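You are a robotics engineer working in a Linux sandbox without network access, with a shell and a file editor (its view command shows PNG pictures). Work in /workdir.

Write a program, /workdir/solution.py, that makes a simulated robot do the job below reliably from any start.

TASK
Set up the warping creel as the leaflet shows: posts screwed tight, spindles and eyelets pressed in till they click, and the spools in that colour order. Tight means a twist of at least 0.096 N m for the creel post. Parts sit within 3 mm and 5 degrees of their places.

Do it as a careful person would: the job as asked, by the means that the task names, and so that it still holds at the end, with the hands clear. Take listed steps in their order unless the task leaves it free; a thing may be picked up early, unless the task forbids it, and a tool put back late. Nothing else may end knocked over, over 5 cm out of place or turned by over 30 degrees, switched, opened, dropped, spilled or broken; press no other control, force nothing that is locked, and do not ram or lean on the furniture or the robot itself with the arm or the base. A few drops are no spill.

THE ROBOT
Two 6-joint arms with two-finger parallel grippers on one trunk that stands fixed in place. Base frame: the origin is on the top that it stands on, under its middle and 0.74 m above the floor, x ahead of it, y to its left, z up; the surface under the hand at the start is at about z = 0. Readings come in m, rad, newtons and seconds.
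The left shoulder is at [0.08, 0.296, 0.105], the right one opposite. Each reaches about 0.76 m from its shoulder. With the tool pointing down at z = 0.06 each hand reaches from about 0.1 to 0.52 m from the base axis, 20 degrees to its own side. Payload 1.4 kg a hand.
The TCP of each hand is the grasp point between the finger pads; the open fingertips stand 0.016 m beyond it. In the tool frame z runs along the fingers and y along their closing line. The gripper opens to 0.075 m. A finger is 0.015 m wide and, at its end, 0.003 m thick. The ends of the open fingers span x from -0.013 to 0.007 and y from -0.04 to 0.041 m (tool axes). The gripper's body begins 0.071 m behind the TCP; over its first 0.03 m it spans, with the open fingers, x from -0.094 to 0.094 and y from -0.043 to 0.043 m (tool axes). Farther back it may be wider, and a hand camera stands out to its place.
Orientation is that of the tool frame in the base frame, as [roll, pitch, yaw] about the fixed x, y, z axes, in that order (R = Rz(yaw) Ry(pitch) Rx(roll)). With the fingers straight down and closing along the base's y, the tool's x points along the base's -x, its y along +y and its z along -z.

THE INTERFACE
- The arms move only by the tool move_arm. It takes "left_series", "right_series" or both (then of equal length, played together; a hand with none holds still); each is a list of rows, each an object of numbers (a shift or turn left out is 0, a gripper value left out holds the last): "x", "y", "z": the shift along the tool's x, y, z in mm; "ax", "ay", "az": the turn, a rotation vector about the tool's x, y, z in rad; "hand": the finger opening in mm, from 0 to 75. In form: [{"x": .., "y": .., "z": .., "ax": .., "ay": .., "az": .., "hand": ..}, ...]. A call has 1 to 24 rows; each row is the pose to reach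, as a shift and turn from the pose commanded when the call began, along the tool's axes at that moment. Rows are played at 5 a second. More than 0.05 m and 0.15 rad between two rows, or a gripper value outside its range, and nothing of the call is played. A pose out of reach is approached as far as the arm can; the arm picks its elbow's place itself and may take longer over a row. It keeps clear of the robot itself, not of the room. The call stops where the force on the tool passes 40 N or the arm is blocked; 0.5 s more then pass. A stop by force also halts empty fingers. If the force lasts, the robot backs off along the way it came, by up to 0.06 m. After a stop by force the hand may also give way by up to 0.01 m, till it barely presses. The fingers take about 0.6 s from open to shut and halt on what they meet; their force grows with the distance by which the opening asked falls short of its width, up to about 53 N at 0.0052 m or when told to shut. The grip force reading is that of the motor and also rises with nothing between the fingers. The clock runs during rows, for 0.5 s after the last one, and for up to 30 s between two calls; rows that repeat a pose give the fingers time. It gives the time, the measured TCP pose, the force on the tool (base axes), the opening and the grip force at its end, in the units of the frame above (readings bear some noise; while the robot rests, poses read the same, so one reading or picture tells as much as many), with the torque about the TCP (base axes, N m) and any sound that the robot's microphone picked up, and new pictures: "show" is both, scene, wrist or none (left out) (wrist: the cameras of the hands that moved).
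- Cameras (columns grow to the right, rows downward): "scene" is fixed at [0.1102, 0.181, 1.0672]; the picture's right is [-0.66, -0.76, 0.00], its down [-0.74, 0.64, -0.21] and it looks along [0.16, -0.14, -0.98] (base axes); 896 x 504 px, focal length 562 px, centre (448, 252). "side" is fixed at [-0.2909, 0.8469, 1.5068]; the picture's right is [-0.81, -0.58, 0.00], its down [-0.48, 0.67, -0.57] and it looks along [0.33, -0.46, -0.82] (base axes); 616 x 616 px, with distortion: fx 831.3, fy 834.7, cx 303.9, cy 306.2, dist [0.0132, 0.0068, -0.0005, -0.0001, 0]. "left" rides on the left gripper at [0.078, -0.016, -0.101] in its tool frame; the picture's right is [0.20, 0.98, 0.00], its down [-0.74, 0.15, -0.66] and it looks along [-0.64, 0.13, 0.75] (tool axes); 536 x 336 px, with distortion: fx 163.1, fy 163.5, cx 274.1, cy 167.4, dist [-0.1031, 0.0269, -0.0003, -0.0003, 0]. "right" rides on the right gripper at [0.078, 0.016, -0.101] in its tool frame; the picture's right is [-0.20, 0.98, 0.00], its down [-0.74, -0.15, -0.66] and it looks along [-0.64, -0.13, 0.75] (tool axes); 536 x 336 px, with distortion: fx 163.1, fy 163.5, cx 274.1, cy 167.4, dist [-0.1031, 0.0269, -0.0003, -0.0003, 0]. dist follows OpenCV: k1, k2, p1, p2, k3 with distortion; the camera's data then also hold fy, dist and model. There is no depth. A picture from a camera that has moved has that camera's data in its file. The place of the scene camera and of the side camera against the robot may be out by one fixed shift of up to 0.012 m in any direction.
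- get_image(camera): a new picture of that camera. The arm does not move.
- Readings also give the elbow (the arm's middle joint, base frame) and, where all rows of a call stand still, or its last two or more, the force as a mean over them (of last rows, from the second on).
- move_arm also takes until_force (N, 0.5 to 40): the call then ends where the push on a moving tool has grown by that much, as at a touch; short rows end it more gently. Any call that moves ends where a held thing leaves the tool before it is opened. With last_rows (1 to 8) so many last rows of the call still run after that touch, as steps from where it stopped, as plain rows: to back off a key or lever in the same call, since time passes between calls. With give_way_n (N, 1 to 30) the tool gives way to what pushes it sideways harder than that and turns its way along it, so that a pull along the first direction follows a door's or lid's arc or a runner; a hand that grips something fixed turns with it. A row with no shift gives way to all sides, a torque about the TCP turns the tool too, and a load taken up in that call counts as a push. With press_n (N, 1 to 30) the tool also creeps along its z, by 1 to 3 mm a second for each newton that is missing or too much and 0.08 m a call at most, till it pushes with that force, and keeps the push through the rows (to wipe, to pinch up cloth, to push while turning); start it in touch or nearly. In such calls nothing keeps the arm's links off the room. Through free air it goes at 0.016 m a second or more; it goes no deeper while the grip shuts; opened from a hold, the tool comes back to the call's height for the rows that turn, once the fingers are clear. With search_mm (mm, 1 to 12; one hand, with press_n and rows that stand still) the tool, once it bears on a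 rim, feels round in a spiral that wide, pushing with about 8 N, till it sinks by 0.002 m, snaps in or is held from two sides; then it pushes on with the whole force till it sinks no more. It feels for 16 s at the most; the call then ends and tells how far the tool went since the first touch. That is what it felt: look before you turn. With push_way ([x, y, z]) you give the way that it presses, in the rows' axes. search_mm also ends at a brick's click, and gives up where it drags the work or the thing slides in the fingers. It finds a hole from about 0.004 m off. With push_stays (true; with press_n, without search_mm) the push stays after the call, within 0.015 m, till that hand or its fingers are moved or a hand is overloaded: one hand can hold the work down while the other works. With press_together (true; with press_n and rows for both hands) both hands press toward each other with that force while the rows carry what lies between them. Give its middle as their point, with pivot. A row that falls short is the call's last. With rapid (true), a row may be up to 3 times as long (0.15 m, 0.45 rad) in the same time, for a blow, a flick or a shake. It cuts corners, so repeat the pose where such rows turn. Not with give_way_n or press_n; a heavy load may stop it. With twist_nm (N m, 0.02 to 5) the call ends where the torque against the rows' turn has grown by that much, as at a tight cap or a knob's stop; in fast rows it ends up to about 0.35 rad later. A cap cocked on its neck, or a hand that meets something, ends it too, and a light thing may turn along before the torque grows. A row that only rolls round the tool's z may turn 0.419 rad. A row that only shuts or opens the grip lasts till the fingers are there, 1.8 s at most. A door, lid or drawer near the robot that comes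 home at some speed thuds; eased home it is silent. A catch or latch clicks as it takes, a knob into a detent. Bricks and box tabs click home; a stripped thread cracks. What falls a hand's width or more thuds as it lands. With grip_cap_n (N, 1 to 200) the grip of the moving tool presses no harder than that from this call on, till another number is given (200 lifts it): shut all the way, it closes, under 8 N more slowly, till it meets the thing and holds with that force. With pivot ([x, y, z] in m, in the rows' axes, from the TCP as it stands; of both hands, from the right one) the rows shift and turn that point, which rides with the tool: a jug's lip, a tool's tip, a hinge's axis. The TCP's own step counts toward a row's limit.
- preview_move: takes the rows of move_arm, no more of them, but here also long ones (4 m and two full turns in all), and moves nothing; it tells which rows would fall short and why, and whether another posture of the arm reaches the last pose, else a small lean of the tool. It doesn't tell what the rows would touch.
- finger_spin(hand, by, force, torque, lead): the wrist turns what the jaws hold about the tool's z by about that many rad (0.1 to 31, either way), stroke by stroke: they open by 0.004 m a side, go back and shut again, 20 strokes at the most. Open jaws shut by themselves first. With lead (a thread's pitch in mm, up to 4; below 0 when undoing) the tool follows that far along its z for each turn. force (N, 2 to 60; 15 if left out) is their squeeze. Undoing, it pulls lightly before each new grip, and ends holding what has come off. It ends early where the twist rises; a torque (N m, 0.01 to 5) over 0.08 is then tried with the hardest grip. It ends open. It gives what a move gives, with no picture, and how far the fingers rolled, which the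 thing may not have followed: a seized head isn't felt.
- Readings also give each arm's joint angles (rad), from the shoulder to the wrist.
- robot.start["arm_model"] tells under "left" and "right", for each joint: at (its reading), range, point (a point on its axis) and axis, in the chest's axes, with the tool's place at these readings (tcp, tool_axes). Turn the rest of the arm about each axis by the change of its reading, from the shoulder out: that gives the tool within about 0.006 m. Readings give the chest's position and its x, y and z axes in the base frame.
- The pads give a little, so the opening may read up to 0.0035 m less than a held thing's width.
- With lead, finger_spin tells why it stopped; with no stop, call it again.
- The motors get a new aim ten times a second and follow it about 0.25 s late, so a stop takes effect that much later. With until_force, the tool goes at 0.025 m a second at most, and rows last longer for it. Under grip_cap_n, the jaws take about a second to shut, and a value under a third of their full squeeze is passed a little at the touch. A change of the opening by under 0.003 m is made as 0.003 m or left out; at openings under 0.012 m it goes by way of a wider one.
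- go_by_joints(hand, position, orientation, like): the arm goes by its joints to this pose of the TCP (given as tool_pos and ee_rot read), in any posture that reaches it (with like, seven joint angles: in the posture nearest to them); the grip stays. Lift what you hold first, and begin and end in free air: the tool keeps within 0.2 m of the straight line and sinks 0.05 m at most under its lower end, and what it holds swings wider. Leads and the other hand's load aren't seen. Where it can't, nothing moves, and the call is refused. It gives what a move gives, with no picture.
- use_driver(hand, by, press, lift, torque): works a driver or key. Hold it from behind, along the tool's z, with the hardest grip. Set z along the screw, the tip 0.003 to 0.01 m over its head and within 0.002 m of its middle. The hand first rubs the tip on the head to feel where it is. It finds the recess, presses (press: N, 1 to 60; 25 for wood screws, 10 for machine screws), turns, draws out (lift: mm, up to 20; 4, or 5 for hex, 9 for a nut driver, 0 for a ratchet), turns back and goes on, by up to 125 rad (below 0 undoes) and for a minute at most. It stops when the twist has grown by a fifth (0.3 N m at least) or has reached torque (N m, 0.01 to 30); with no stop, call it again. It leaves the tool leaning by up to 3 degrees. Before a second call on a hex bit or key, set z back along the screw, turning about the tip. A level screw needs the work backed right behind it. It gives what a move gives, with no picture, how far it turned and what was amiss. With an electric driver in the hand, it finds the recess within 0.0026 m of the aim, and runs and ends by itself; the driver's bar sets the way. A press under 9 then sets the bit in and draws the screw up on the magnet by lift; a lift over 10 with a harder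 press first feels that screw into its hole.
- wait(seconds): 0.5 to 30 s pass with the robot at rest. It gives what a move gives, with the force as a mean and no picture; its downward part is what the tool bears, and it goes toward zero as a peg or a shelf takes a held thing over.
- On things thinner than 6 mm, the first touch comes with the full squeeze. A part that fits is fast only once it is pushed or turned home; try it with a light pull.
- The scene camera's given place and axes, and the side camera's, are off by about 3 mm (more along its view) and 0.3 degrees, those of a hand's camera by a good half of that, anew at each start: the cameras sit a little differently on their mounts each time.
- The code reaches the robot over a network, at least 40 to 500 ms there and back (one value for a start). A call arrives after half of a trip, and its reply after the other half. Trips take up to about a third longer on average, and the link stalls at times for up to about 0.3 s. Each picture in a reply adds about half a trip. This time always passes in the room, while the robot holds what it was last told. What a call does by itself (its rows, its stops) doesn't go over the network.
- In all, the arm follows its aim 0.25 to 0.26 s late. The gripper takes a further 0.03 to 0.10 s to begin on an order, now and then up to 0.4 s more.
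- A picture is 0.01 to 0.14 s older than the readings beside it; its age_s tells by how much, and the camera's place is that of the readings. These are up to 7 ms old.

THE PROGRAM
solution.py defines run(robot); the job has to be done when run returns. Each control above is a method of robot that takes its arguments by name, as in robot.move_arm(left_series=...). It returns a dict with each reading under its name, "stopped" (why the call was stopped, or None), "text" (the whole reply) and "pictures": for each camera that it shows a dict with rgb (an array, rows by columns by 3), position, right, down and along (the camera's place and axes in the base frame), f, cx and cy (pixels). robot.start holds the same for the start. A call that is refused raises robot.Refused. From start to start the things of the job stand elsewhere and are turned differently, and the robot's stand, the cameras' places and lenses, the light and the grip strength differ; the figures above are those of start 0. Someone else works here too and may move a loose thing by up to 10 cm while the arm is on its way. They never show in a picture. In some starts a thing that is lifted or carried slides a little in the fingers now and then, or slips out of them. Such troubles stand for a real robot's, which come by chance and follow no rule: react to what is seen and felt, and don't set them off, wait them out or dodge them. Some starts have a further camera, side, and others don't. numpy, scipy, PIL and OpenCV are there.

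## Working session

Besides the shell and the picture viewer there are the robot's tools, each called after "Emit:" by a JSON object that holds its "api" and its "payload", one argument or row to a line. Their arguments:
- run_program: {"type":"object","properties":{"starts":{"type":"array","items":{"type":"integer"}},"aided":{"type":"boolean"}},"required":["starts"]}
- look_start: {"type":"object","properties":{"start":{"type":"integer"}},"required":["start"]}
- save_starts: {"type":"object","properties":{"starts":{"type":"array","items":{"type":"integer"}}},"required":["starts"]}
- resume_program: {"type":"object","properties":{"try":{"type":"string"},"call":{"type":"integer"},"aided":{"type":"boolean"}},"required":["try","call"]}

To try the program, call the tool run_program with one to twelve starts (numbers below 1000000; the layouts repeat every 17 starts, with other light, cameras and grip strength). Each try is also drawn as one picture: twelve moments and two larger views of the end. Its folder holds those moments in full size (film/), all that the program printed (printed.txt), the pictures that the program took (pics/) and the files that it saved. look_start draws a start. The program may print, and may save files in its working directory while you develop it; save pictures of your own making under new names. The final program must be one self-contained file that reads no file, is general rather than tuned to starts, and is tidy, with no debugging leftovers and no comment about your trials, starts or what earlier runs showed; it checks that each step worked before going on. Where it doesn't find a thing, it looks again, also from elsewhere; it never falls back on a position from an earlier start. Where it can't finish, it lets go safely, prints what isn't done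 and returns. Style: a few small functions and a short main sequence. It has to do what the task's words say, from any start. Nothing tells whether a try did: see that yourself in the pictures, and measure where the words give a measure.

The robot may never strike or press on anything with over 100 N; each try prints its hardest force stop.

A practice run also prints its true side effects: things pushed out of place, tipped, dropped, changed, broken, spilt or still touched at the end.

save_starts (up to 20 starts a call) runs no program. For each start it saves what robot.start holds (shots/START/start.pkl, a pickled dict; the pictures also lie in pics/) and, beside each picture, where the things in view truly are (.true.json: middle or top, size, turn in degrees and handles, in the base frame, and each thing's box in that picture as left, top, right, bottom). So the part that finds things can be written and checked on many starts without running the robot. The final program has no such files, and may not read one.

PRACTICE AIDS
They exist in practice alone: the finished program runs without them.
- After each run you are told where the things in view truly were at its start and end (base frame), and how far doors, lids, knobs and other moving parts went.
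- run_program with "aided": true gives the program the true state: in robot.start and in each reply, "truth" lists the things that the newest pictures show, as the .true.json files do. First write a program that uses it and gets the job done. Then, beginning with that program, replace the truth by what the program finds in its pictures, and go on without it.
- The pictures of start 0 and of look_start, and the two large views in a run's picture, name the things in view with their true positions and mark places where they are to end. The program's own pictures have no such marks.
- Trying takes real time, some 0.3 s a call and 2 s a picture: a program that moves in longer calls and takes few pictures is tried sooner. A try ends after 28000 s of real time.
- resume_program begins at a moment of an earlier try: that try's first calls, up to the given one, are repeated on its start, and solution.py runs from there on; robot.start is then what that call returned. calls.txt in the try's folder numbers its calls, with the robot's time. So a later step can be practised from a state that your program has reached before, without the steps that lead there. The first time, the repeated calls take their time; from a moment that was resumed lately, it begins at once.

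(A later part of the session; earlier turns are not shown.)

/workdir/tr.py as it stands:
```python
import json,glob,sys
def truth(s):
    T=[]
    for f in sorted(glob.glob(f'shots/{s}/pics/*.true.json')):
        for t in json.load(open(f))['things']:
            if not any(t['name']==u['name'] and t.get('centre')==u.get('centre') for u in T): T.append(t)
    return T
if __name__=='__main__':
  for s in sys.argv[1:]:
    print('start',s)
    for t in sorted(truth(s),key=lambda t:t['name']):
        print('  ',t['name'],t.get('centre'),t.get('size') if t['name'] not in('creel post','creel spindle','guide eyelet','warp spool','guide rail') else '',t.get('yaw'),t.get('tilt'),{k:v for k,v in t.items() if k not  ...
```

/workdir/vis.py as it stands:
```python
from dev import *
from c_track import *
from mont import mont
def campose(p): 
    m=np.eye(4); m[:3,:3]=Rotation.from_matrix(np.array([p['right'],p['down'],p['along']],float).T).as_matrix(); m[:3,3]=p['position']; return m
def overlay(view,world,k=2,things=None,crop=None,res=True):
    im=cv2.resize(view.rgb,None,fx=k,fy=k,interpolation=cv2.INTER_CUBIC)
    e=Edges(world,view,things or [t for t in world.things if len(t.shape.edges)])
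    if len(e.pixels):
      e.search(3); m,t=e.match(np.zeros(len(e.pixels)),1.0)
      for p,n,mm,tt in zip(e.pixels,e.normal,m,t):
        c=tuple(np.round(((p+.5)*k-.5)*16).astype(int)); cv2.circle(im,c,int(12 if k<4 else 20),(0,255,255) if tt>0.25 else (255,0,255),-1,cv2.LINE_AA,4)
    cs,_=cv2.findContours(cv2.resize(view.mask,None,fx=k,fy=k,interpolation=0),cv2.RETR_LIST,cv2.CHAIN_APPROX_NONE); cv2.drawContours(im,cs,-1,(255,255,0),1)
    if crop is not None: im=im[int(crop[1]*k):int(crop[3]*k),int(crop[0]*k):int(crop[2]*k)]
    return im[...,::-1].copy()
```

```bash
cd /workdir && cat src/g_look.py; echo -------; cat old_g_skill.txt; echo ------; cat d12.py d13.py dev.py
```

```text
from f_grasp import *

# ---------------------------------------------------------------- looking

FIXTURES = ('base', 'spindle board', 'spool board')
PARTS = ('rail', 'post', 'post', *COLOURS, *['spindle'] * 4, *['eyelet'] * 4)
LOST = -4
PARKED = np.array([1, -0.6, 0, 1.4, 0, 0])
# Where the leaflet draws the spools, from left to right, in two of its panels.
DRAWN = np.array([[(0, -0.1256 - 0.0168 * i, 0.203 - 0.0025 * i), (0, -0.0234 - 0.0172 * i, 0.0685 - 0.0023 * i)] for i in range(4)])


class Snag(Exception):
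    """A step didn't work out."""


def need(condition, complaint):
    if not condition:
        raise Snag(complaint)


def log(*words):  # dev
    print(*words, flush=True)  # dev


class Shop(World):
    """The robot and the things of the job."""

    def __init__(self, robot):
        super().__init__()
        self.robot, self.rng, self.bare = robot, np.random.default_rng(0), np.zeros(GRID.shape[:2], bool)
        self.arms = [Arm(self, robot, side) for side in SHOULDER]
        self.scene = Node(self, picture_pose(robot.start['pictures']['scene']), spread(7, 7, 7, 0.3, 0.3, 0.5))
        for kind, place in (('mast', 0 * X), ('unseen', 0 * X), *(('foot', at * [1, 1, 0]) for at in SHOULDER.values())):
            Node(self, pose(place), kind=kind)
        for kind in (*FIXTURES, 'label', 'leaflet', 'wall', *PARTS):
            Node(self, kind=kind)
        self.base = self['base']

    def __getitem__(self, kind):
        return next(node for node in self.nodes if node.kind == kind)

    def missing(self, kind):
        return [node for node in self.nodes if node.kind == kind and not node.known]

    def loose(self, kinds=PARTS):
        return [thing for thing in self.things if thing.kind in kinds and thing.parent is None]

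    def look(self, arm=None, picture=None):
        """Take a picture with a hand's camera, else the scene camera, and bring the model into line with it."""
        name = arm.side if arm else 'scene'
        view = View(picture or self.robot.get_image(camera=name)['pictures'][name], arm.camera if arm else self.scene)
        for each in self.arms:
            view.hide(np.c_[each.balls(each.q)])
        things = [thing for thing in self.seen if thing.kind != 'leaflet' or self['unseen'].known]
        view.tally = self.fit(view, things) if things else {}
        if view.fitted:
            self.bare |= bare_table(view)
            for thing, (expected, shown) in view.tally.items():
                thing.trust = min(thing.trust + shown - 0.17 * expected, 2)
        if arm:
            view.camera = None
        return view


def park(arm):
    """Fold the arm up out of the way; tells whether it got there."""
    goal = PARKED * np.r_[np.sign(SHOULDER[arm.side][1]), np.ones(5)]
    return norm(goal - arm.q) < 0.1 or travel(arm, goal) or travel(arm, goal * np.r_[0, np.ones(5)])


def turn_of(arm):
    """Make room for this arm."""
    for other in arm.world.arms:
        if other is not arm:
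            park(other)
    return arm


def view_of(shop, point, distance, arm=None, views=()):
    """Views (one or none) of a point by a hand's camera, if possible from another side than these views."""
    arms = [arm] if arm else sorted(shop.arms, key=lambda arm: norm(point - SHOULDER[arm.side]))
    for more, arm in itertools.product((0, 0.05, 0.1, 0.2), arms):
        if norm(point - SHOULDER[arm.side]) < 0.8:
            for q in viewpoints(turn_of(arm), point, distance + more, [view.pose[:3, 3] for view in views])[:2]:
                if travel(arm, q, 0.075):
                    return [view for view in [shop.look(arm)] if view.fitted or not shop.base.known]
    return []


def middle(thing):
    return apply(thing.pose, thing.shape.bounds.mean(0))


def settle(thing, where, size):
    """Put a thing at rest at a pose that is good to about size mm and degrees."""
    flat = spread(1, 1, 0, 0, 0, 0.4) if thing.shape.boxes else spread(1, 1, 0.2, 0.3, 0.3, 0)
    centre = pose(apply(where, thing.shape.bounds.mean(0)))
    thing.place(where, size * (flat if where[2, 2] > 0.9995 else spread(1, 1, 0.7, 1, 1, 1)), axes=centre)


def locate(shop, kind, views):
    """Put the missing things of a kind where these views show them."""
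    search = views and shop.missing(kind) and Search(shop, [view.follow() for view in views], kind)
    for thing in shop.missing(kind) if search else []:
        where, expected, shown = search.best()
        log('   locate', kind, where[:3, 3] / MM, where[:3, 2], '%.0f %.2f' % (shown, shown / (expected + 1e-9)))
        if shown < max(0.32 * expected, 12 if kind == 'eyelet' else 20):
            break
        settle(thing, where, 2)
        for view in views:
            shop.fit(view, [thing])
        settle(thing, thing.pose, 1.2)


def hunt(shop, kind, near, views, enough=1):
    """Look round a place, ever wider, till enough loose things of a kind are known."""
    for i in range(12):
        locate(shop, kind, views)
        if len(shop.loose([kind])) >= enough:
            return
        for turn in (2.4 * i, 2.4 * i + np.pi):
            spot = np.clip(near + 0.11 * np.sqrt(i + 0.4) * heading(turn), [0.1, -0.55, 0], [0.5, 0.85, 0])
            views = views + view_of(shop, spot, 0.24)
        views = [view for view in views if not view.camera][-6:] + [shop.look()]
    raise Snag('no %s is to be seen' % kind)


def shades(shop, views, points):
    """The mean colour of each row of points, by the views that show them; NaN if none does."""
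    total, count = 0, 0
    for view in views:
        pixels, sight = view.follow().project(points), points - view.pose[:3, 3]
        depth, away = shop.cast(view.pose[:3, 3], unit(sight).reshape(-1, 3))[0].reshape(sight.shape[:2]), norm(sight, axis=2)
        weight = (view.shows(pixels) * (depth > away - 5 * MM) * (view.focal[0] / away) ** 2)[..., None]
        total, count = total + (weight * view.sample(view.balanced(), pixels)).sum(1), count + weight.sum(1)
    return total / np.where(count > 0, count, np.nan)


def find_front(shop, views):
    """Turn the model of the base so that its label lies where the views show it."""
    label = SHAPES['label'].edges[:, :3] * [0.5, 0.9, 1] + SHAPES['label'].bounds.mean(0) * [0.5, 0, 0]
    front, back = shades(shop, views, apply(shop.base.pose, [label, label * [-1, 1, 1]]))[:, 2]
    log('   front', front, back)
    need(abs(front - back) > 0.2, "the base's label is not to be seen")
    shop.base.place(shop.base.pose @ about_z(np.pi * (back > front)), np.zeros(6))
    shop['label'].place(shop.base.pose, np.zeros(6), shop.base)


def read_leaflet(shop, views):
    """The colours of the spools, from left to right, as the leaflet draws them."""
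    points = apply(shop['leaflet'].pose, (DRAWN[:, :, None] + Z * np.array([[-3], [0], [3]]) * MM).reshape(4, -1, 3))
    for _ in range(5):
        tints = chroma(shades(shop, views, points))
        tints -= tints.mean(0)
        fits = sorted((np.sum(unit(tints.ravel()) * TINTS[[COLOUR[name] for name in order]].ravel()), order)
                      for order in itertools.permutations(COLOURS))
        log('   leaflet', fits[-1], fits[-2][0])
        if fits[-1][0] > 1.02 * fits[-2][0] > 1:
            return fits[-1][1]
        views = views + view_of(shop, points.mean((0, 1)), 0.3, views=views)
    raise Snag('the leaflet cannot be read')


def survey(shop):
    """Find the fixtures and the tall parts from high above; gives the order of the colours."""
    views = [shop.look(picture=shop.robot.start['pictures']['scene'])]
    for arm in shop.arms:
        arm.play(arm.sweep(arm.q, arm.q - [0, 0.55, 0, 0, 0, 0]), rest=0)
    for arm in shop.arms:
        park(arm)
    views.append(shop.look())
    for kind in FIXTURES:
        hunt(shop, kind, np.array([0.3, 0.15, 0]), views)
    shop.forget(shop.base, 0, np.zeros(6))
    for arm in shop.arms[::-1]:
        board = min((middle(shop[kind]) for kind in FIXTURES[1:]), key=lambda at: -at[1] * SHOULDER[arm.side][1])
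        for share in (0.55, 0.1, 1.1):
            views += view_of(shop, share * board + (1 - share) * middle(shop.base), 0.36, arm, views[-1:])
    find_front(shop, views)
    for kind in ('leaflet', 'rail', 'post', *COLOURS):
        hunt(shop, kind, home(shop, kind), views, PARTS.count(kind) or 1)
    locate(shop, 'spindle', views)
    sheet = shop['leaflet'].pose
    shop['wall'].place(frame(sheet[:3, 3], sheet[:3, 0], Z), np.zeros(6))
    order = read_leaflet(shop, views)
    shop['unseen'].known = False
    return order


def home(shop, kind):
    """Where things of a kind are first looked for."""
    if kind == 'leaflet':
        return apply(shop.base.pose, 0.2 * X)
    return middle(shop['spool board' if kind in (*COLOURS, 'eyelet') else 'spindle board'])


def catch_up(shop, views):
    """Find those things again that the pictures no longer show at their places."""
    for thing in shop.loose((*FIXTURES, *PARTS)):
        if thing.trust < LOST:
            log('   lost', thing.kind, thing.trust)
            before, count, thing.known = thing.pose, len(shop.loose([thing.kind])), False
            views = [view for view in views if not view.camera] + [shop.look()]
            hunt(shop, thing.kind, before[:3, 3], views, 0 if thing.kind in ('spindle', 'eyelet') else count)
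            if thing is shop.base and thing.pose[:3, 0] @ before[:3, 0] < 0:
                settle(thing, thing.pose @ about_z(np.pi), 1.2)


def covered(thing):
    """Whether another loose thing lies on this one."""
    balls = thing.shape.balls
    raised = apply(thing.pose, balls[:, :3]) + Z * np.array([8, 16, 24])[:, None, None] * MM
    return solid_gap([other for other in thing.world.loose() if other is not thing], raised, balls[:, 3]).min() < -2 * MM


def fetch(shop, kind):
    """A loose thing of a kind that lies free, just seen from close by."""
    for _ in range(8):
        if not shop.loose([kind]):
            lost = shop.missing(kind)[0]
            hunt(shop, kind, middle(lost) if lost.pose[:3, 3].any() else home(shop, kind), [shop.look()])
        thing = min(shop.loose([kind]), key=lambda thing: (covered(thing), thing.tries))
        spot, views = middle(thing), []
        for _ in range(2):
            views += view_of(shop, spot, 0.19, views=views)
        if views and kind in ('spindle', 'eyelet'):
            thing.known = False
            locate(shop, kind, views)
        catch_up(shop, views)
        near = [other for other in shop.loose([kind]) if norm(middle(other) - spot) < 0.02]
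        if views and near and not covered(near[0]):
            return near[0]
        thing.tries += 1
    raise Snag('no %s can be made out' % kind)
-------
from f_grasp import *

# ---------------------------------------------------------------- skills


class Snag(Exception):
    """A step didn't work out."""


def need(condition, complaint):
    if not condition:
        raise Snag(complaint)


def log(*words):
    print(*words, flush=True)


class Seat:
    """The place of a part on another: how high the part is as it enters, and as it rests there before it is made fast."""

    def __init__(self, kind, on, place, entry, rest=0.0):
        self.kind, self.on, self.local, self.entry, self.rest, self.part = kind, on, pose(place), entry, rest, None

    def at(self, height=0.0, aside=(0, 0)):
        return self.on.pose @ self.local @ pose((*aside, height))


def arms_of(world):
    return [node for node in world.nodes if isinstance(node, Arm)]


def look(arm, widths=(3, 1.5, 0.7)):
    """Take a picture with the hand's camera and bring the model into line with it."""
    world = arm.world
    view = View(arm.robot.get_image(camera=arm.side)['pictures'][arm.side], arm.camera)
    for each in arms_of(world):
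        view.hide(np.c_[each.balls(each.q)])
    things = [thing for thing in world.things if thing.shape.colour != COLOUR['unknown']]
    world.cov = world.fit(view, things, widths)
    return view


def take(thing, grasp):
    """Pick a thing up and lift it clear."""
    arm, grip = grasp.arm, GRIPS[thing.kind]
    opening = grip.width + grip.spare
    need(travel(arm, arm.posture(stand_off(arm, thing.pose @ grasp.pick, opening)), opening), 'no way to the ' + thing.kind)
    look(arm)
    need(arm.move(thing.pose @ grasp.pick, 8 * MM), 'stopped short of the ' + thing.kind)
    arm.grip(0, grip.force)
    need(abs(arm.opening - grip.width + 1.3 * MM) < 2.5 * MM, 'the fingers missed the ' + thing.kind)
    hand, held = arm.hand.pose, inv(arm.hand.pose) @ thing.pose
    thing.place(hand @ pose(-Y * apply(held, Z * grasp.pick[2, 3])[1]) @ held, spread(1, 0.5, 1, 0.7, 2, 0.7), arm.hand, hand)
    arm.held = thing
    need(arm.move(pose(Z * min(grip.rise, 0.025)) @ arm.hand.pose, 5 * MM), 'the %s did not come up' % thing.kind)
    look(arm)


def let_go(arm, parent=None):
    """Open the fingers and draw the hand back."""
    thing, grip = arm.held, GRIPS[arm.held.kind]
    arm.grip(grip.width + 0.7 * grip.spare)
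    arm.held = None
    thing.place(thing.pose, spread(1, 1, 1, 1.5, 1.5, 0), parent)
    look(arm)
    arm.move(stand_off(arm, arm.hand.pose, arm.opening))


def insert(grasp, seat):
    """Lower the held part into its seat, trying again a little aside while it lands on the rim."""
    arm, thing = grasp.arm, grasp.arm.held

    def tool(height, aside=(0, 0)):
        return seat.at(height, aside) @ grasp.put @ inv(grasp.pick) @ inv(thing.local)

    def tip():
        return apply(inv(seat.at()) @ thing.pose, -Z * seat.entry * (seat.kind in ('post', 'spindle', 'eyelet'))) * [1, 1, 0] \
            + Z * (inv(seat.at()) @ thing.pose)[2, 3]

    need(travel(arm, arm.posture(tool(seat.entry + 0.012))), 'no way to the seat of the ' + thing.kind)
    drift = np.zeros(2)
    for attempt in range(14):
        look(arm)
        aside = heading(2.4 * attempt)[:2] * np.clip(0.35 * (attempt - 1), 0, 2.5) * MM
        arm.move(tool(seat.entry + 0.004, aside - drift), 4 * MM)
        look(arm)
        before = tip()
        need(arm.move(tool(seat.entry - 0.0045, aside - drift), 3 * MM), 'stopped at the seat of the ' + thing.kind)
        log('   peck', attempt, aside / MM, 'hover', before / MM, 'then', tip() / MM, arm.force)
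        if tip()[2] < seat.entry - 0.0028:
            arm.move(tool(seat.rest - 0.001), 4 * MM)
            log('   down', tip() / MM, arm.force)
            if tip()[2] < seat.rest + 0.003 or seat.kind != "post":
                return
        else:
            drift += 0.5 * (tip()[:2] - aside)
        arm.move(tool(seat.entry + 0.012, aside - drift), 6 * MM)
        arm.world.forget(thing, 1, spread(0.4, 0.4, 0.4, 0.7, 0.7, 0))
    raise Snag('the %s did not go in' % thing.kind)
------
"""offline: detect with recorded views, then plan the whole job"""
import sys,pickle,time; sys.path[:0]=['/workdir','/workdir/src']
from g_look import *
import g_look,dev
np.set_printoptions(precision=2,suppress=True,linewidth=170)
def shop_of(n):
    import os
    f='data/shop%d.pkl'%n
    class R: start=dev.load(n)
    if os.path.exists(f):
        s=pickle.load(open(f,'rb'))
        for t in s.nodes:
            if t.kind: t.shape=SHAPES[t.kind]
        return s
    w,T,V=pickle.load(open('data/w%d.pkl'%n,'rb')); s=Shop(R)
    for k in FIXTURES: s[k].place(T[k].local,np.zeros(6))
    for a,b in zip(s.arms,[x for x in w.nodes if isinstance(x,Arm)]): a.error=b.error; a.q=PARKED*np.r_[np.sign(SHOULDER[a.side][1]),np.ones(5)]; a.shift(0); a.robot=None
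    s.bare=np.any([bare_table(v) for v in V],0); find_front(s,V); lg=g_look.log; g_look.log=lambda*a:0
    for k in('leaflet','rail','post',*COLOURS,'spindle','eyelet'): locate(s,k,V)
    g_look.log=lg
    sheet=s['leaflet'].pose; s['wall'].place(frame(sheet[:3,3],sheet[:3,0],Z),np.zeros(6)); s['unseen'].known=False
    g_look.view_of=lambda*a,**k:[]
    try: read_leaflet(s,V[:8])
    except Snag: pass
    s.robot=None; pickle.dump(s,open(f,'wb')); return s
def desc(g): return '%s m%.1f h%.0f l%.0f o%.0f'%(g.arm.side[0],g.merit,apply(g.hold,[PAD,0,.008])[2]*1000,np.degrees(np.arctan2(-g.hold[0,2],-g.hold[2,2])),g.opening*1000)
if __name__=='__main__':
  for n in map(int,sys.argv[1:]):
    s=shop_of(n); B=s.base.pose; out=[]; print('layout',n,B[:2,3],[k for k in PARTS if s.missing(k)]); t0=time.time()
    seats=[('post',pose((0,y,BASE_TOP))) for y in POST_ROW]+[('spindle',pose((0,y,BASE_TOP))) for y in ROW]+[(c,pose((0,y,.039))) for c,y in zip(('blue','white','red','yellow'),ROW)]
    seats+=[('rail',pose((0,0,.186),Z*np.pi/2))]+[('eyelet',pose((0,y,.206))) for y in ROW]
    for kind,m in seats:
        L=s.loose([kind])
        if not L:
            out.append(kind[:2]+': -'); s.missing(kind)[0].place(B@m,np.zeros(6),s.base); continue
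        t=min(L,key=covered); o=kind[:2]+':'
        for hop in range(3):
            g,rest=plan(t,B@m)
            if g is None: o+=' NONE'; break
            o+=' '+desc(g)
            if rest is None: break
            o+=' >'; t.place(rest,np.zeros(6))
        out.append(o); t.place(B@m,np.zeros(6),s.base)
    print('   '+' | '.join(out),'%.0fs'%(time.time()-t0),flush=True)
from d12 import *
print(dev.load(0)['arm_model']['left']['joints'][4] if 'joints' in dev.load(0)['arm_model']['left'] else dev.load(0)['arm_model']['left'])
fmt=lambda v:' '.join('%5.0f'%x if np.isfinite(x) else '    .' for x in v)
offs=np.arange(-.12,.121,.03); print('               ',fmt(offs*1000))
leans=np.arange(-50,51,5)
for bx,by in sorted(set(dev.BASES.values()),key=lambda p:p[::-1]):
    G=pose((bx-.005,by,.186+.005),Z*np.pi/2); R=[];Lb=[]
    for o in offs:
        H=np.array([pose((0,0,0),Z*f)@grasp_pose(.012,l*DEG,.008 if abs(l)>20 else .005) for l in leans for f in(0,np.pi)])
        q=inverse(G@pose(o*X)@H,'left'); r=np.where(np.isfinite(q[:,3])&(np.abs(q[:,5])<2),HIGH[3]-q[:,3],-9); R.append(r.max()/DEG); Lb.append(leans[r.argmax()//2])
    print('%.3f %.2f room'%(bx,by),fmt(R),'  lean',fmt(Lb))
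import sys,pickle; sys.path[:0]=['/workdir','/workdir/src']
from b_shape import *
import tr
np.set_printoptions(precision=4,suppress=True,linewidth=170)
def load(s): return pickle.load(open(f'/workdir/shots/{s}/start.pkl','rb'))
BASES={0:(.337,.05),1:(.287,.2),2:(.337,.15),4:(.287,.15),5:(.337,.3),6:(.337,.35),7:(.287,.2),8:(.337,.05),9:(.337,.05),10:(.237,.3),11:(.337,.15),12:(.287,.35),13:(.287,.15),14:(.287,.3),15:(.287,.35),16:(.337,.2)}
def nominal(st):
    b=np.r_[BASES[st%17],0]
    o=[('base',pose(b)),('spindle board',pose(b+[.02,.31,0])),('spool board',pose(b+[0,-.31,0])),('leaflet',frame(b+[.215,0,0],-Y,[-np.cos(.52),0,np.sin(.52)]))]
    o+=[('rail',pose(b+[.02,.376,.008],Z*np.pi/2))]+[('post',pose(b+[.02+x,.31+y,.028])) for x,y in POST_PLACES]
    return o
def clearance(q,side,opening,obs):
    F=link_frames(q,side); B=[(F[-1],hand_balls(side,opening))]+[(F[i],b) for i,b in LINK_BALLS.items()]
    P=np.concatenate([apply(f,b[:,:3]) for f,b in B],-2); r=np.concatenate([b[:,3] for f,b in B])
    d=P[...,2]-r
    for n,m in obs: d=np.minimum(d,SHAPES[n].distance(apply(inv(m),P))-r)
    return d.min(-1)
```

View /workdir/start0/pics/000_scene.png

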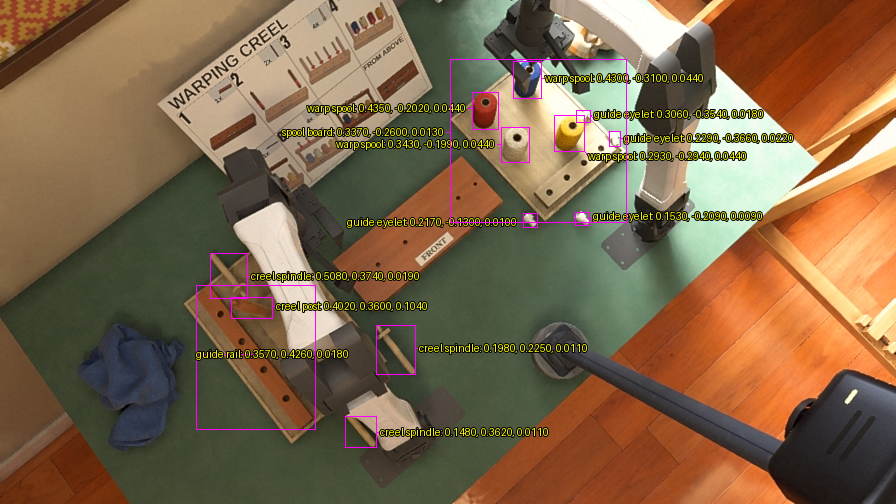

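```bash
cd /workdir && export OMP_NUM_THREADS=1 && python3 tr.py 5 && python3 d13.py && cat aid.py && ls runs pics v | head -80
```

```text
start 5
   creel base [0.337, 0.3, 0.017] [0.32, 0.12, 0.034] -90.0 0 
   creel post [0.402, 0.54, 0.104]  -90.0 0 
   creel post [0.402, 0.61, 0.104]  -90.0 0 
   creel spindle [0.185, 0.636, 0.017]  113.0 85 
   creel spindle [0.458, 0.589, 0.019]  -37.0 95 
   creel spindle [0.28, 0.732, 0.017]  123.0 86 
   creel spindle [0.234, 0.483, 0.011]  -59.0 95 
   guide eyelet [0.229, 0.11, 0.01]  -166.0 90 
   guide eyelet [0.272, 0.117, 0.01]  159.0 90 
   guide eyelet [0.289, 0.037, 0.018]  79.0 90 
   guide eyelet [0.328, -0.012, 0.018]  76.0 90 
   guide rail [0.357, 0.676, 0.018]  0.0 0 
   warp spool [0.389, -0.055, 0.044]  18.0 0 
   warp spool [0.454, 0.14, 0.036]  -70.0 0 
   warp spool [0.442, 0.043, 0.044]  124.0 0 
   warp spool [0.299, -0.077, 0.044]  76.0 0 
{'at': [0.20769, 0.4468, 0.0, 1.25245, 1.46608, 1.56399, 0.20351], 'range': [[-2.58309, 3.01942], [-1.53589, 2.05949], [0.0, 0.0], [0.03491, 3.05433], [-1.53589, 1.53589], [0.03491, 3.10669], [-2.05949, 2.05949]], 'point': [[0.06, 0.3, -0.0409], [0.0796, 0.2959, 0.0], [0.0796, 0.2959, 0.0], [0.1912, 0.2723, 0.2381], [0.4365, 0.2207, 0.2662], [0.4734, 0.2129, 0.1913], [0.4339, 0.221, 0.1569]], 'axis': [[0.0, 0.0, -1.0], [0.2061, 0.9785, 0.0], [0.0, 0.0, 0.0], [0.2061, 0.9785, 0.0], [0.2061, 0.9785, 0.0], [0.9783, -0.2061, -0.0238], [0.0247, 0.0018, 0.9997]], 'slides': [False, False, False, False, False, False, False], 'tcp': [0.3867, 0.2209, 0.0271], 'tool_axes': [[-0.9997, 0.0041, 0.0247], [0.0041, 1.0, -0.0019], [-0.0247, -0.0018, -0.9997]]}
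                 -120   -90   -60   -30     0    30    60    90   120
0.337 0.05 room    42    41    38    35    31    29    22    14     7   lean   -50   -50   -50   -50   -50    50    50    50    50
0.287 0.15 room    38    33    28    20    12     4    -2    -4    -6   lean   -50   -50    50   -50   -50   -40   -20   -20   -10
0.337 0.15 room    34    30    27    19    12     5    -1    -4    -6   lean   -50   -50    50    50    50    50    35    20    15
0.287 0.20 room    31    22    15     6    -0    -3    -6    -7    -7   lean    50   -50   -50   -45   -35   -20   -15    -5    -5
0.337 0.20 room    29    22    14     7     1    -3    -5    -6    -6   lean    50    50    50    50    40    20    20     5    10
0.237 0.30 room     3    -2    -6    -8    -9    -8    -6    -2     3   lean   -35   -20   -15   -10     0   -10   -15   -20   -35
0.287 0.30 room     4    -2    -4    -6    -7    -6    -4    -2     4   lean   -40   -20   -20   -10     0   -10   -20   -20   -40
0.337 0.30 room     5    -1    -4    -6    -7    -6    -4    -1     5   lean    50    35    20    15     0    15    20    35    50
0.287 0.35 room    -3    -6    -7    -7    -5    -2     2     9    17   lean   -20   -15    -5    -5   -15   -20   -35   -50   -50
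0.337 0.35 room    -3    -5    -6    -6    -4    -2     3     9    17   lean    20    20     5    10    20    35    45    50    50
"""dev only: world from truth"""
import sys,pickle,os,time; sys.path[:0]=['/workdir','/workdir/src']
from g_skill import *
import dev,tr
np.set_printoptions(precision=2,suppress=True,linewidth=170)
U=spread(*[1]*6)
def extra(r): return [l[:200] for l in r['text'].split('\n') if not l.startswith(('t:','left_','right_','chest','left joints','right joints','stops so far'))]
def toolR(yaw,tilt,roll=0): return pose((0,0,0),Z*yaw*DEG)@pose((0,0,0),-Y*tilt*DEG)@DOWN@pose((0,0,0),Z*roll*DEG)
KIND={'creel post':('post',.076),'creel spindle':('spindle',.039),'guide eyelet':('eyelet',-.001),'warp spool':('white',.036),'guide rail':('rail',.01),'creel base':('base',.017)}
def true_pose(t,flip=1):
    k,h=KIND[t['name']]; c=np.array(t['centre']); yaw=t['yaw']*DEG; tilt=t['tilt']*DEG
    if k in('rail','base'): return k,pose(c-Z*h,Z*(yaw+np.pi/2))
    z=heading(yaw-np.pi/2)*np.sin(tilt)*flip+Z*np.cos(tilt)
    return k,frame(c-z*h,heading(yaw),z)
def all_truth(st):
    d=os.getcwd(); os.chdir('/workdir'); T=tr.truth(st%17); os.chdir(d); return T
def which(start):
    for s in dev.BASES:
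        if np.allclose(dev.load(s)['pictures']['scene']['position'],start['pictures']['scene']['position'],atol=1e-4): return s
from vis import overlay,mont
class Rec:
    def __init__(s,robot): s.real=robot; s.start=robot.start; s.n=0
    def __getstate__(s): return dict(n=s.n,start=None)
    def __getattr__(s,k):
        if k.startswith('__') or k=='real': raise AttributeError(k)
        f=getattr(s.real,k)
        def g(**kw):
            s.n+=1; r=f(**kw); e=[l for l in extra(r) if l.strip()] if k!='get_image' else []
            if e: print('   [call %d]'%s.n,e,flush=True)
            return r
        return g
def restore(robot,path):
    L=pickle.load(open(path,'rb')); L.robot.real=robot; L.LOG=[]
    for t in L.w.things: t.shape=SHAPES[t.kind]
    return L
class Lab:
    def save(s,name):
        log,s.LOG=s.LOG,[]; pickle.dump(s,open(name+'.pkl','wb')); s.LOG=log; print('SAVED',name,'call',s.robot.n)
    def take(s,thing,g,force=None):
        a=g.arm; grip=GRIPS[thing.kind]; op=grip.width+grip.spare
        assert travel(a,a.posture(stand_off(a,thing.pose@g.pick,op)),op); s.look(a,more=[thing],tag='pre')
        a.play(a.line(thing.pose@g.pick,8*MM)); a.settle(a.posture(thing.pose@g.pick),.8*MM,2); s.say(a,'at')
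        a.call([a.aim]*6,0,grip_cap_n=force or grip.force); s.say(a,'shut')
        thing.place(thing.pose,spread(1,.6,1,.7,2,.7),a.hand,a.hand.pose); a.held=thing
        a.play(a.line(pose(Z*min(grip.rise,.025))@a.hand.pose,5*MM)); s.look(a,more=[thing],tag='held'); print('  in hand',twist(inv(g.pick)@inv(thing.local))/U)
    def release(s,a,parent=None):
        thing=a.held; grip=GRIPS[thing.kind]; op=grip.width+.7*grip.spare
        a.call([a.aim]*3,op); a.held=None; thing.place(thing.pose,spread(1,1,1,1.5,1.5,0),parent); s.look(a,more=[thing],tag='released')
        a.play(a.line(stand_off(a,a.hand.pose,op)))
    def __init__(s,robot,st):
        robot=s.robot=Rec(robot); w=s.w=World(); s.arms={k:Arm(w,robot,k) for k in('left','right')}; s.n=0; s.LOG=[]
        b=np.r_[dev.BASES[st%17],0]; s.b=b; s.T={}; s.st=st
        def add(k,m,sig): n=Node(w,m,spread(*sig),kind=k); s.T.setdefault(k,[]).append(n); return n
        add('base',pose(b),(1,1,0,0,0,.2)); add('spindle board',pose(b+[.02,.31,0]),(2,2,0,0,0,.5)); add('spool board',pose(b+[0,-.31,0]),(9,9,0,0,0,3))
        add('leaflet',pose(b+[.215,0,0],Y*.52),[0]*6); add('mast',pose(),[0]*6)
        for y in(.3,-.3): add('foot',pose([.06,y,0]),[0]*6)
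        for t in all_truth(st):
            if t['name'] in KIND and t['name']!='creel base':
                k,m=true_pose(t); add(k,m,(.6,.6,.6,.3,.3,.3))
        s.base=s.T['base'][0]
    def say(s,a,tag):
        r=a.reply; print(tag,'t',r['t'],'tcp',a.hand.pose[:3,3]*1000,'F',a.force,'T',r[a.side+'_wrist_torque'],'open %.1f grip %.1f'%(a.opening*1000,r[a.side+'_grasp_force']),extra(r),flush=True)
    def truth(s,name,near):
        T=[t for t in s.last.get('truth',[]) if t['name']==name]
        if T: t=min(T,key=lambda t:norm(np.array(t['centre'])-near)); return t['centre'],t['yaw'],t['tilt']
    def look(s,a,kinds=('base','spindle board','rail','post'),widths=(3,1.5,.7),more=(),tag=''):
        r=s.last=s.robot.get_image(camera=a.side); p=r['pictures'][a.side]
        v=View(p,a.camera); v.hide(np.c_[a.balls(a.q)][:100])
        th=[t for t in s.w.things if t.kind in kinds or t in more]; before=a.hand.pose
        s.w.cov=s.w.fit(v,th,widths)
        E=Edges(s.w,v,th); E.search(3); m,t=E.match(np.zeros(len(E.pixels)),1.)
        s.n+=1; print('  look',s.n,tag,twist(inv(before)@a.hand.pose)/U,'trust %.2f'%t.mean())
        cv2.imwrite('o%02d.png'%s.n,overlay(v,s.w,2))
        s.LOG.append(dict(n=s.n,p=p,cam=v.pose,hand=a.hand.pose,opening=a.opening,side=a.side,things=[(t.kind,t.pose,t is a.held) for t in s.w.things],truth=r.get('truth')))
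        pickle.dump(s.LOG,open('log.pkl','wb'))
        return v
    def rise(s,a):
        q=a.q.copy(); m=a.hand.pose
        for up,tilt in((.04,0),(.08,12),(.12,25)):
            q=a.posture(pose(m[:3,3]+Z*up)@pose((0,0,0),-np.cross(Z,heading(a.q[0]))*tilt*DEG)@pose(-m[:3,3])@m)
            if joint_room(q)>0: a.play(a.sweep(a.q,q),rest=0)
    def calibrate(s,a,n=4):
        s.rise(a)
        for i,dy in enumerate((.05,-.05,.15,0)[:n]):
            Q=viewpoints(a,s.b+[0,dy if a.side=='left' else -dy-.1,.03],.26,.6,i)
            Q=Q[(Q[:,5]>0)==(i%2==0)] if len(Q[(Q[:,5]>0)==(i%2==0)]) else Q
            assert travel(a,Q[0]); s.views=getattr(s,"views",[])+[s.look(a,widths=(10,6,3,1.5,.7) if i<2 else (5,3,1.5,.7))]
        print(a.error[:6]/U,a.error[6:].reshape(3,6)/DEG)
    def options(s,a,at,grasps,opening,ignore,load=None,lift=(0,.03),turns=np.arange(0,360,10)*DEG):
        out=[]
        for G in grasps:
            M=at@pose((0,0,0),Z*turns[:,None])@G
            Q=np.array([a.posture(pose(Z*u)@M) for u in lift]); ok=usable(Q).all(0); c=np.full(len(M),-1.)
            if ok.any(): c[ok]=np.min([clearance(a,q[ok],opening,ignore) for q in Q],0)
            out.append((c,joint_room(Q).min(0),M))
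        return [np.array(x) for x in zip(*out)]
def resync(a):
    r=a.reply; m=a.reading(r)
    a.read(a.robot.go_by_joints(hand=a.side,position=m[:3,3].tolist(),orientation=r[a.side+'_ee_rot'],like=r[a.side+'_joint angles'])); a.aim=m
def tru(a,name,near):
    T=[t for t in a.reply.get('truth',[]) if t['name']==name]
    if T: t=min(T,key=lambda t:norm(np.array(t['centre'])-near)); return (np.array(t['centre'])-near)*1000,t['tilt']
def trials(L,a,thing,g,goal,entry,name,h,offs,mode):
    tgt=lambda up,d=(0,0):goal()@pose([d[0]*MM,d[1]*MM,up])@g.put@inv(g.pick)@inv(thing.local)
    def rel(): return (twist(inv(goal())@thing.pose@g.pick@inv(g.put))/U)[:5]
    c=L.b+(inv(L.base.pose)@goal())[:3,3]+Z*h
    for d in offs:
        a.play(a.line(tgt(entry+.007,d))); L.look(a,more=[thing]); a.play(a.line(tgt(entry+.002,d))); a.settle(a.posture(tgt(entry+.002,d)),.4*MM,2)
        print('OFF',d,'rel',rel(),tru(a,name,c))
        if mode=='search':
            a.call([a.aim]*2,press_n=8,search_mm=5,push_way=(-Z@a.hand.pose[:3,:3]).tolist())
        else:
            a.play(a.line(tgt(entry-.007,d),1.5*MM),rest=2)
        print('   ->',a.reply['t'],'rel',rel(),tru(a,name,c),'F',a.force,extra(a.reply))
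        up=entry+.007-rel()[2]*MM+(.008 if mode=='search' else .001)
        a.call([pose(Z*up*k/4)@a.aim for k in(1,2,3,4,4)]); resync(a)
        L.w.forget(thing,1,spread(1,1,1,1,1,0))
import g_skill
_look=g_skill.look
class Cap: n=0; LOG=[]
def look(arm,widths=(3,1.5,.7)):
    before=arm.hand.pose; v=_look(arm,widths); Cap.n+=1; w=arm.world
    print('  look',Cap.n,'call',arm.robot.n,twist(inv(before)@arm.hand.pose)/U)
    cv2.imwrite('o%03d.png'%Cap.n,overlay(v,w,2,[t for t in w.things if t.shape.colour!=COLOUR['unknown']]))
    return v
g_skill.look=look
def flips(L,views):
    from dims import trust
    T=[t for t in all_truth(L.st) if t['name'] in KIND and t['name']!='creel base']
    for t,n in zip(T,L.w.things[7:]):
        if n.kind in('spindle','eyelet') and t['tilt']>10:
            sc=[]
            for f in(1,-1): n.local=true_pose(t,f)[1]; sc.append(sum(trust(L.w,v,[n])[0] for v in views))
            n.local=true_pose(t,1 if sc[0]>sc[1] else -1)[1]
        if n.kind=='white':
            sc={}
            for c in('blue','white','red','yellow'): n.shape=SHAPES[c]; sc[c]=sum(trust(L.w,v,[n])[0] for v in views)
            n.kind=max(sc,key=sc.get); n.shape=SHAPES[n.kind]
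pics:

runs:
002_start2
003_start2
004_start13
004_start6
005_start6
006_start13
007_start13
008_start13
009_start13
010_start13
011_start13
012_start13
013_start13
014_start13
015_start17
015_start18
015_start19
015_start21
016_start22
016_start23
016_start24
016_start25
016_start26
016_start27
016_start28
016_start29
016_start31
016_start32
016_start33

v:
a.png
a.txt
b.png
b.txt
bare0.png
bare1.png
bare10.png
bare12.png
bare15.png
bare16.png
bare4.png
bare6.png
c.png
d.png
m.png
m_eyelet.png
m_spindle.png
replay.pkl
s0.png
s1.png
s10.png
s11.png
s12.png
s13.png
s14.png
s15.png
s16.png
s2.png
s4.png
s5.png
s6.png
s7.png
s8.png
s9.png
study13.pkl
study6.pkl
```

```bash
cd /workdir && cat vis.py mont.py last.sh tr.py && ls runs/014_start13 runs/014_start13/pics | head -40 && head -20 runs/014_start13/calls.txt && grep -h heard runs/01*/printed.txt | head -5; cat runs/014_start13/solution.py | head -80
```

```text
from dev import *
from c_track import *
from mont import mont
def campose(p): 
    m=np.eye(4); m[:3,:3]=Rotation.from_matrix(np.array([p['right'],p['down'],p['along']],float).T).as_matrix(); m[:3,3]=p['position']; return m
def overlay(view,world,k=2,things=None,crop=None,res=True):
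    im=cv2.resize(view.rgb,None,fx=k,fy=k,interpolation=cv2.INTER_CUBIC)
    e=Edges(world,view,things or [t for t in world.things if len(t.shape.edges)])
    if len(e.pixels):
      e.search(3); m,t=e.match(np.zeros(len(e.pixels)),1.0)
      for p,n,mm,tt in zip(e.pixels,e.normal,m,t):
        c=tuple(np.round(((p+.5)*k-.5)*16).astype(int)); cv2.circle(im,c,int(12 if k<4 else 20),(0,255,255) if tt>0.25 else (255,0,255),-1,cv2.LINE_AA,4)
    cs,_=cv2.findContours(cv2.resize(view.mask,None,fx=k,fy=k,interpolation=0),cv2.RETR_LIST,cv2.CHAIN_APPROX_NONE); cv2.drawContours(im,cs,-1,(255,255,0),1)
    if crop is not None: im=im[int(crop[1]*k):int(crop[3]*k),int(crop[0]*k):int(crop[2]*k)]
    return im[...,::-1].copy()
import sys, cv2, numpy as np
def mont(files, cols, out, scale=1.0, labels=None):
    ims=[cv2.imread(f) if isinstance(f,str) else f for f in files]
    ims=[cv2.resize(i,None,fx=scale,fy=scale,interpolation=cv2.INTER_AREA if scale<1 else cv2.INTER_CUBIC) for i in ims]
    h=max(i.shape[0] for i in ims); w=max(i.shape[1] for i in ims)
    rows=(len(ims)+cols-1)//cols
    M=np.zeros((rows*h,cols*w,3),np.uint8)
    for k,i in enumerate(ims):
        r,c=divmod(k,cols); M[r*h:r*h+i.shape[0],c*w:c*w+i.shape[1]]=i
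        lab=labels[k] if labels else (files[k][-30:] if isinstance(files[k],str) else str(k))
        cv2.putText(M,lab,(c*w+4,r*h+14),cv2.FONT_HERSHEY_SIMPLEX,0.45,(0,255,255),1)
    cv2.imwrite(out,M)
if __name__=='__main__':
    mont(sys.argv[4:],int(sys.argv[2]),sys.argv[1],float(sys.argv[3]))
#!/bin/bash
# print the newest run's printed.txt without look lines
cut -c1-${W:-220} $(ls -d /workdir/runs/* | tail -1)/printed.txt | grep -v '^  look'
import json,glob,sys
def truth(s):
    T=[]
    for f in sorted(glob.glob(f'shots/{s}/pics/*.true.json')):
        for t in json.load(open(f))['things']:
            if not any(t['name']==u['name'] and t.get('centre')==u.get('centre') for u in T): T.append(t)
    return T
if __name__=='__main__':
  for s in sys.argv[1:]:
    print('start',s)
    for t in sorted(truth(s),key=lambda t:t['name']):
        print('  ',t['name'],t.get('centre'),t.get('size') if t['name'] not in('creel post','creel spindle','guide eyelet','warp spool','guide rail') else '',t.get('yaw'),t.get('tilt'),{k:v for k,v in t.items() if k not in('name','centre','size','yaw','tilt','box','foot_top_z')} or '')
runs/014_start13:
calls.txt
film
film.png
o001.png
pics
printed.txt
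solution.py

runs/014_start13/pics:
033_left.json
033_left.png
048_left.json
048_left.png
1 1.1 s move_arm
2 2.1 s move_arm
3 3.4 s move_arm
4 7.6 s move_arm
5 7.8 s get_image
6 10.7 s move_arm
7 10.9 s get_image
8 13.6 s move_arm
9 13.8 s get_image
10 16.3 s move_arm
11 16.5 s get_image
12 26.4 s move_arm
13 26.6 s get_image
14 28.8 s move_arm
15 31.5 s move_arm
16 33.4 s move_arm
17 33.6 s get_image
18 39.7 s move_arm
19 39.9 s get_image
20 41.6 s move_arm
   [call 30] ['heard: snap']
import sys; sys.path[:0]=['/workdir']
from aid import *
def run(robot):
    L=restore(robot,'/workdir/runs/013_start13/in.pkl'); a=L.arms['left']; sp=L.sp; seat=L.seat; c=L.b+[0,.033,.073]
    print(robot.start['text'][-600:])
    q0=a.q.copy(); J=joint_moments(link_frames(q0,a.side),apply(inv(a.foot()),seat.at()[:3,3]),-Z)
    for F in (3,6,9,12,16,20,24,28,32,36,15,0):
        q=q0+J*F*(1/STIFFNESS+np.abs(a.error[12:18]))
        a.call([forward(q,a.side)]*2)
        print(F,'F',a.force,'T',a.reply['left_wrist_torque'],'dq',(a.q-q0)/DEG,'rel',twist(inv(seat.at())@sp.pose)[:3]/MM,tru(a,'creel spindle',c),flush=True)
    look(a); print(twist(inv(seat.at())@sp.pose)/U)
    for F in (-3,-6,-9,-12,0):
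        q=q0+J*F*(1/STIFFNESS+np.abs(a.error[12:18]))
        a.call([forward(q,a.side)]*2)
        print(F,'F',a.force,'T',a.reply['left_wrist_torque'],'dq',(a.q-q0)/DEG,'rel',twist(inv(seat.at())@sp.pose)[:3]/MM,tru(a,'creel spindle',c),flush=True)
```

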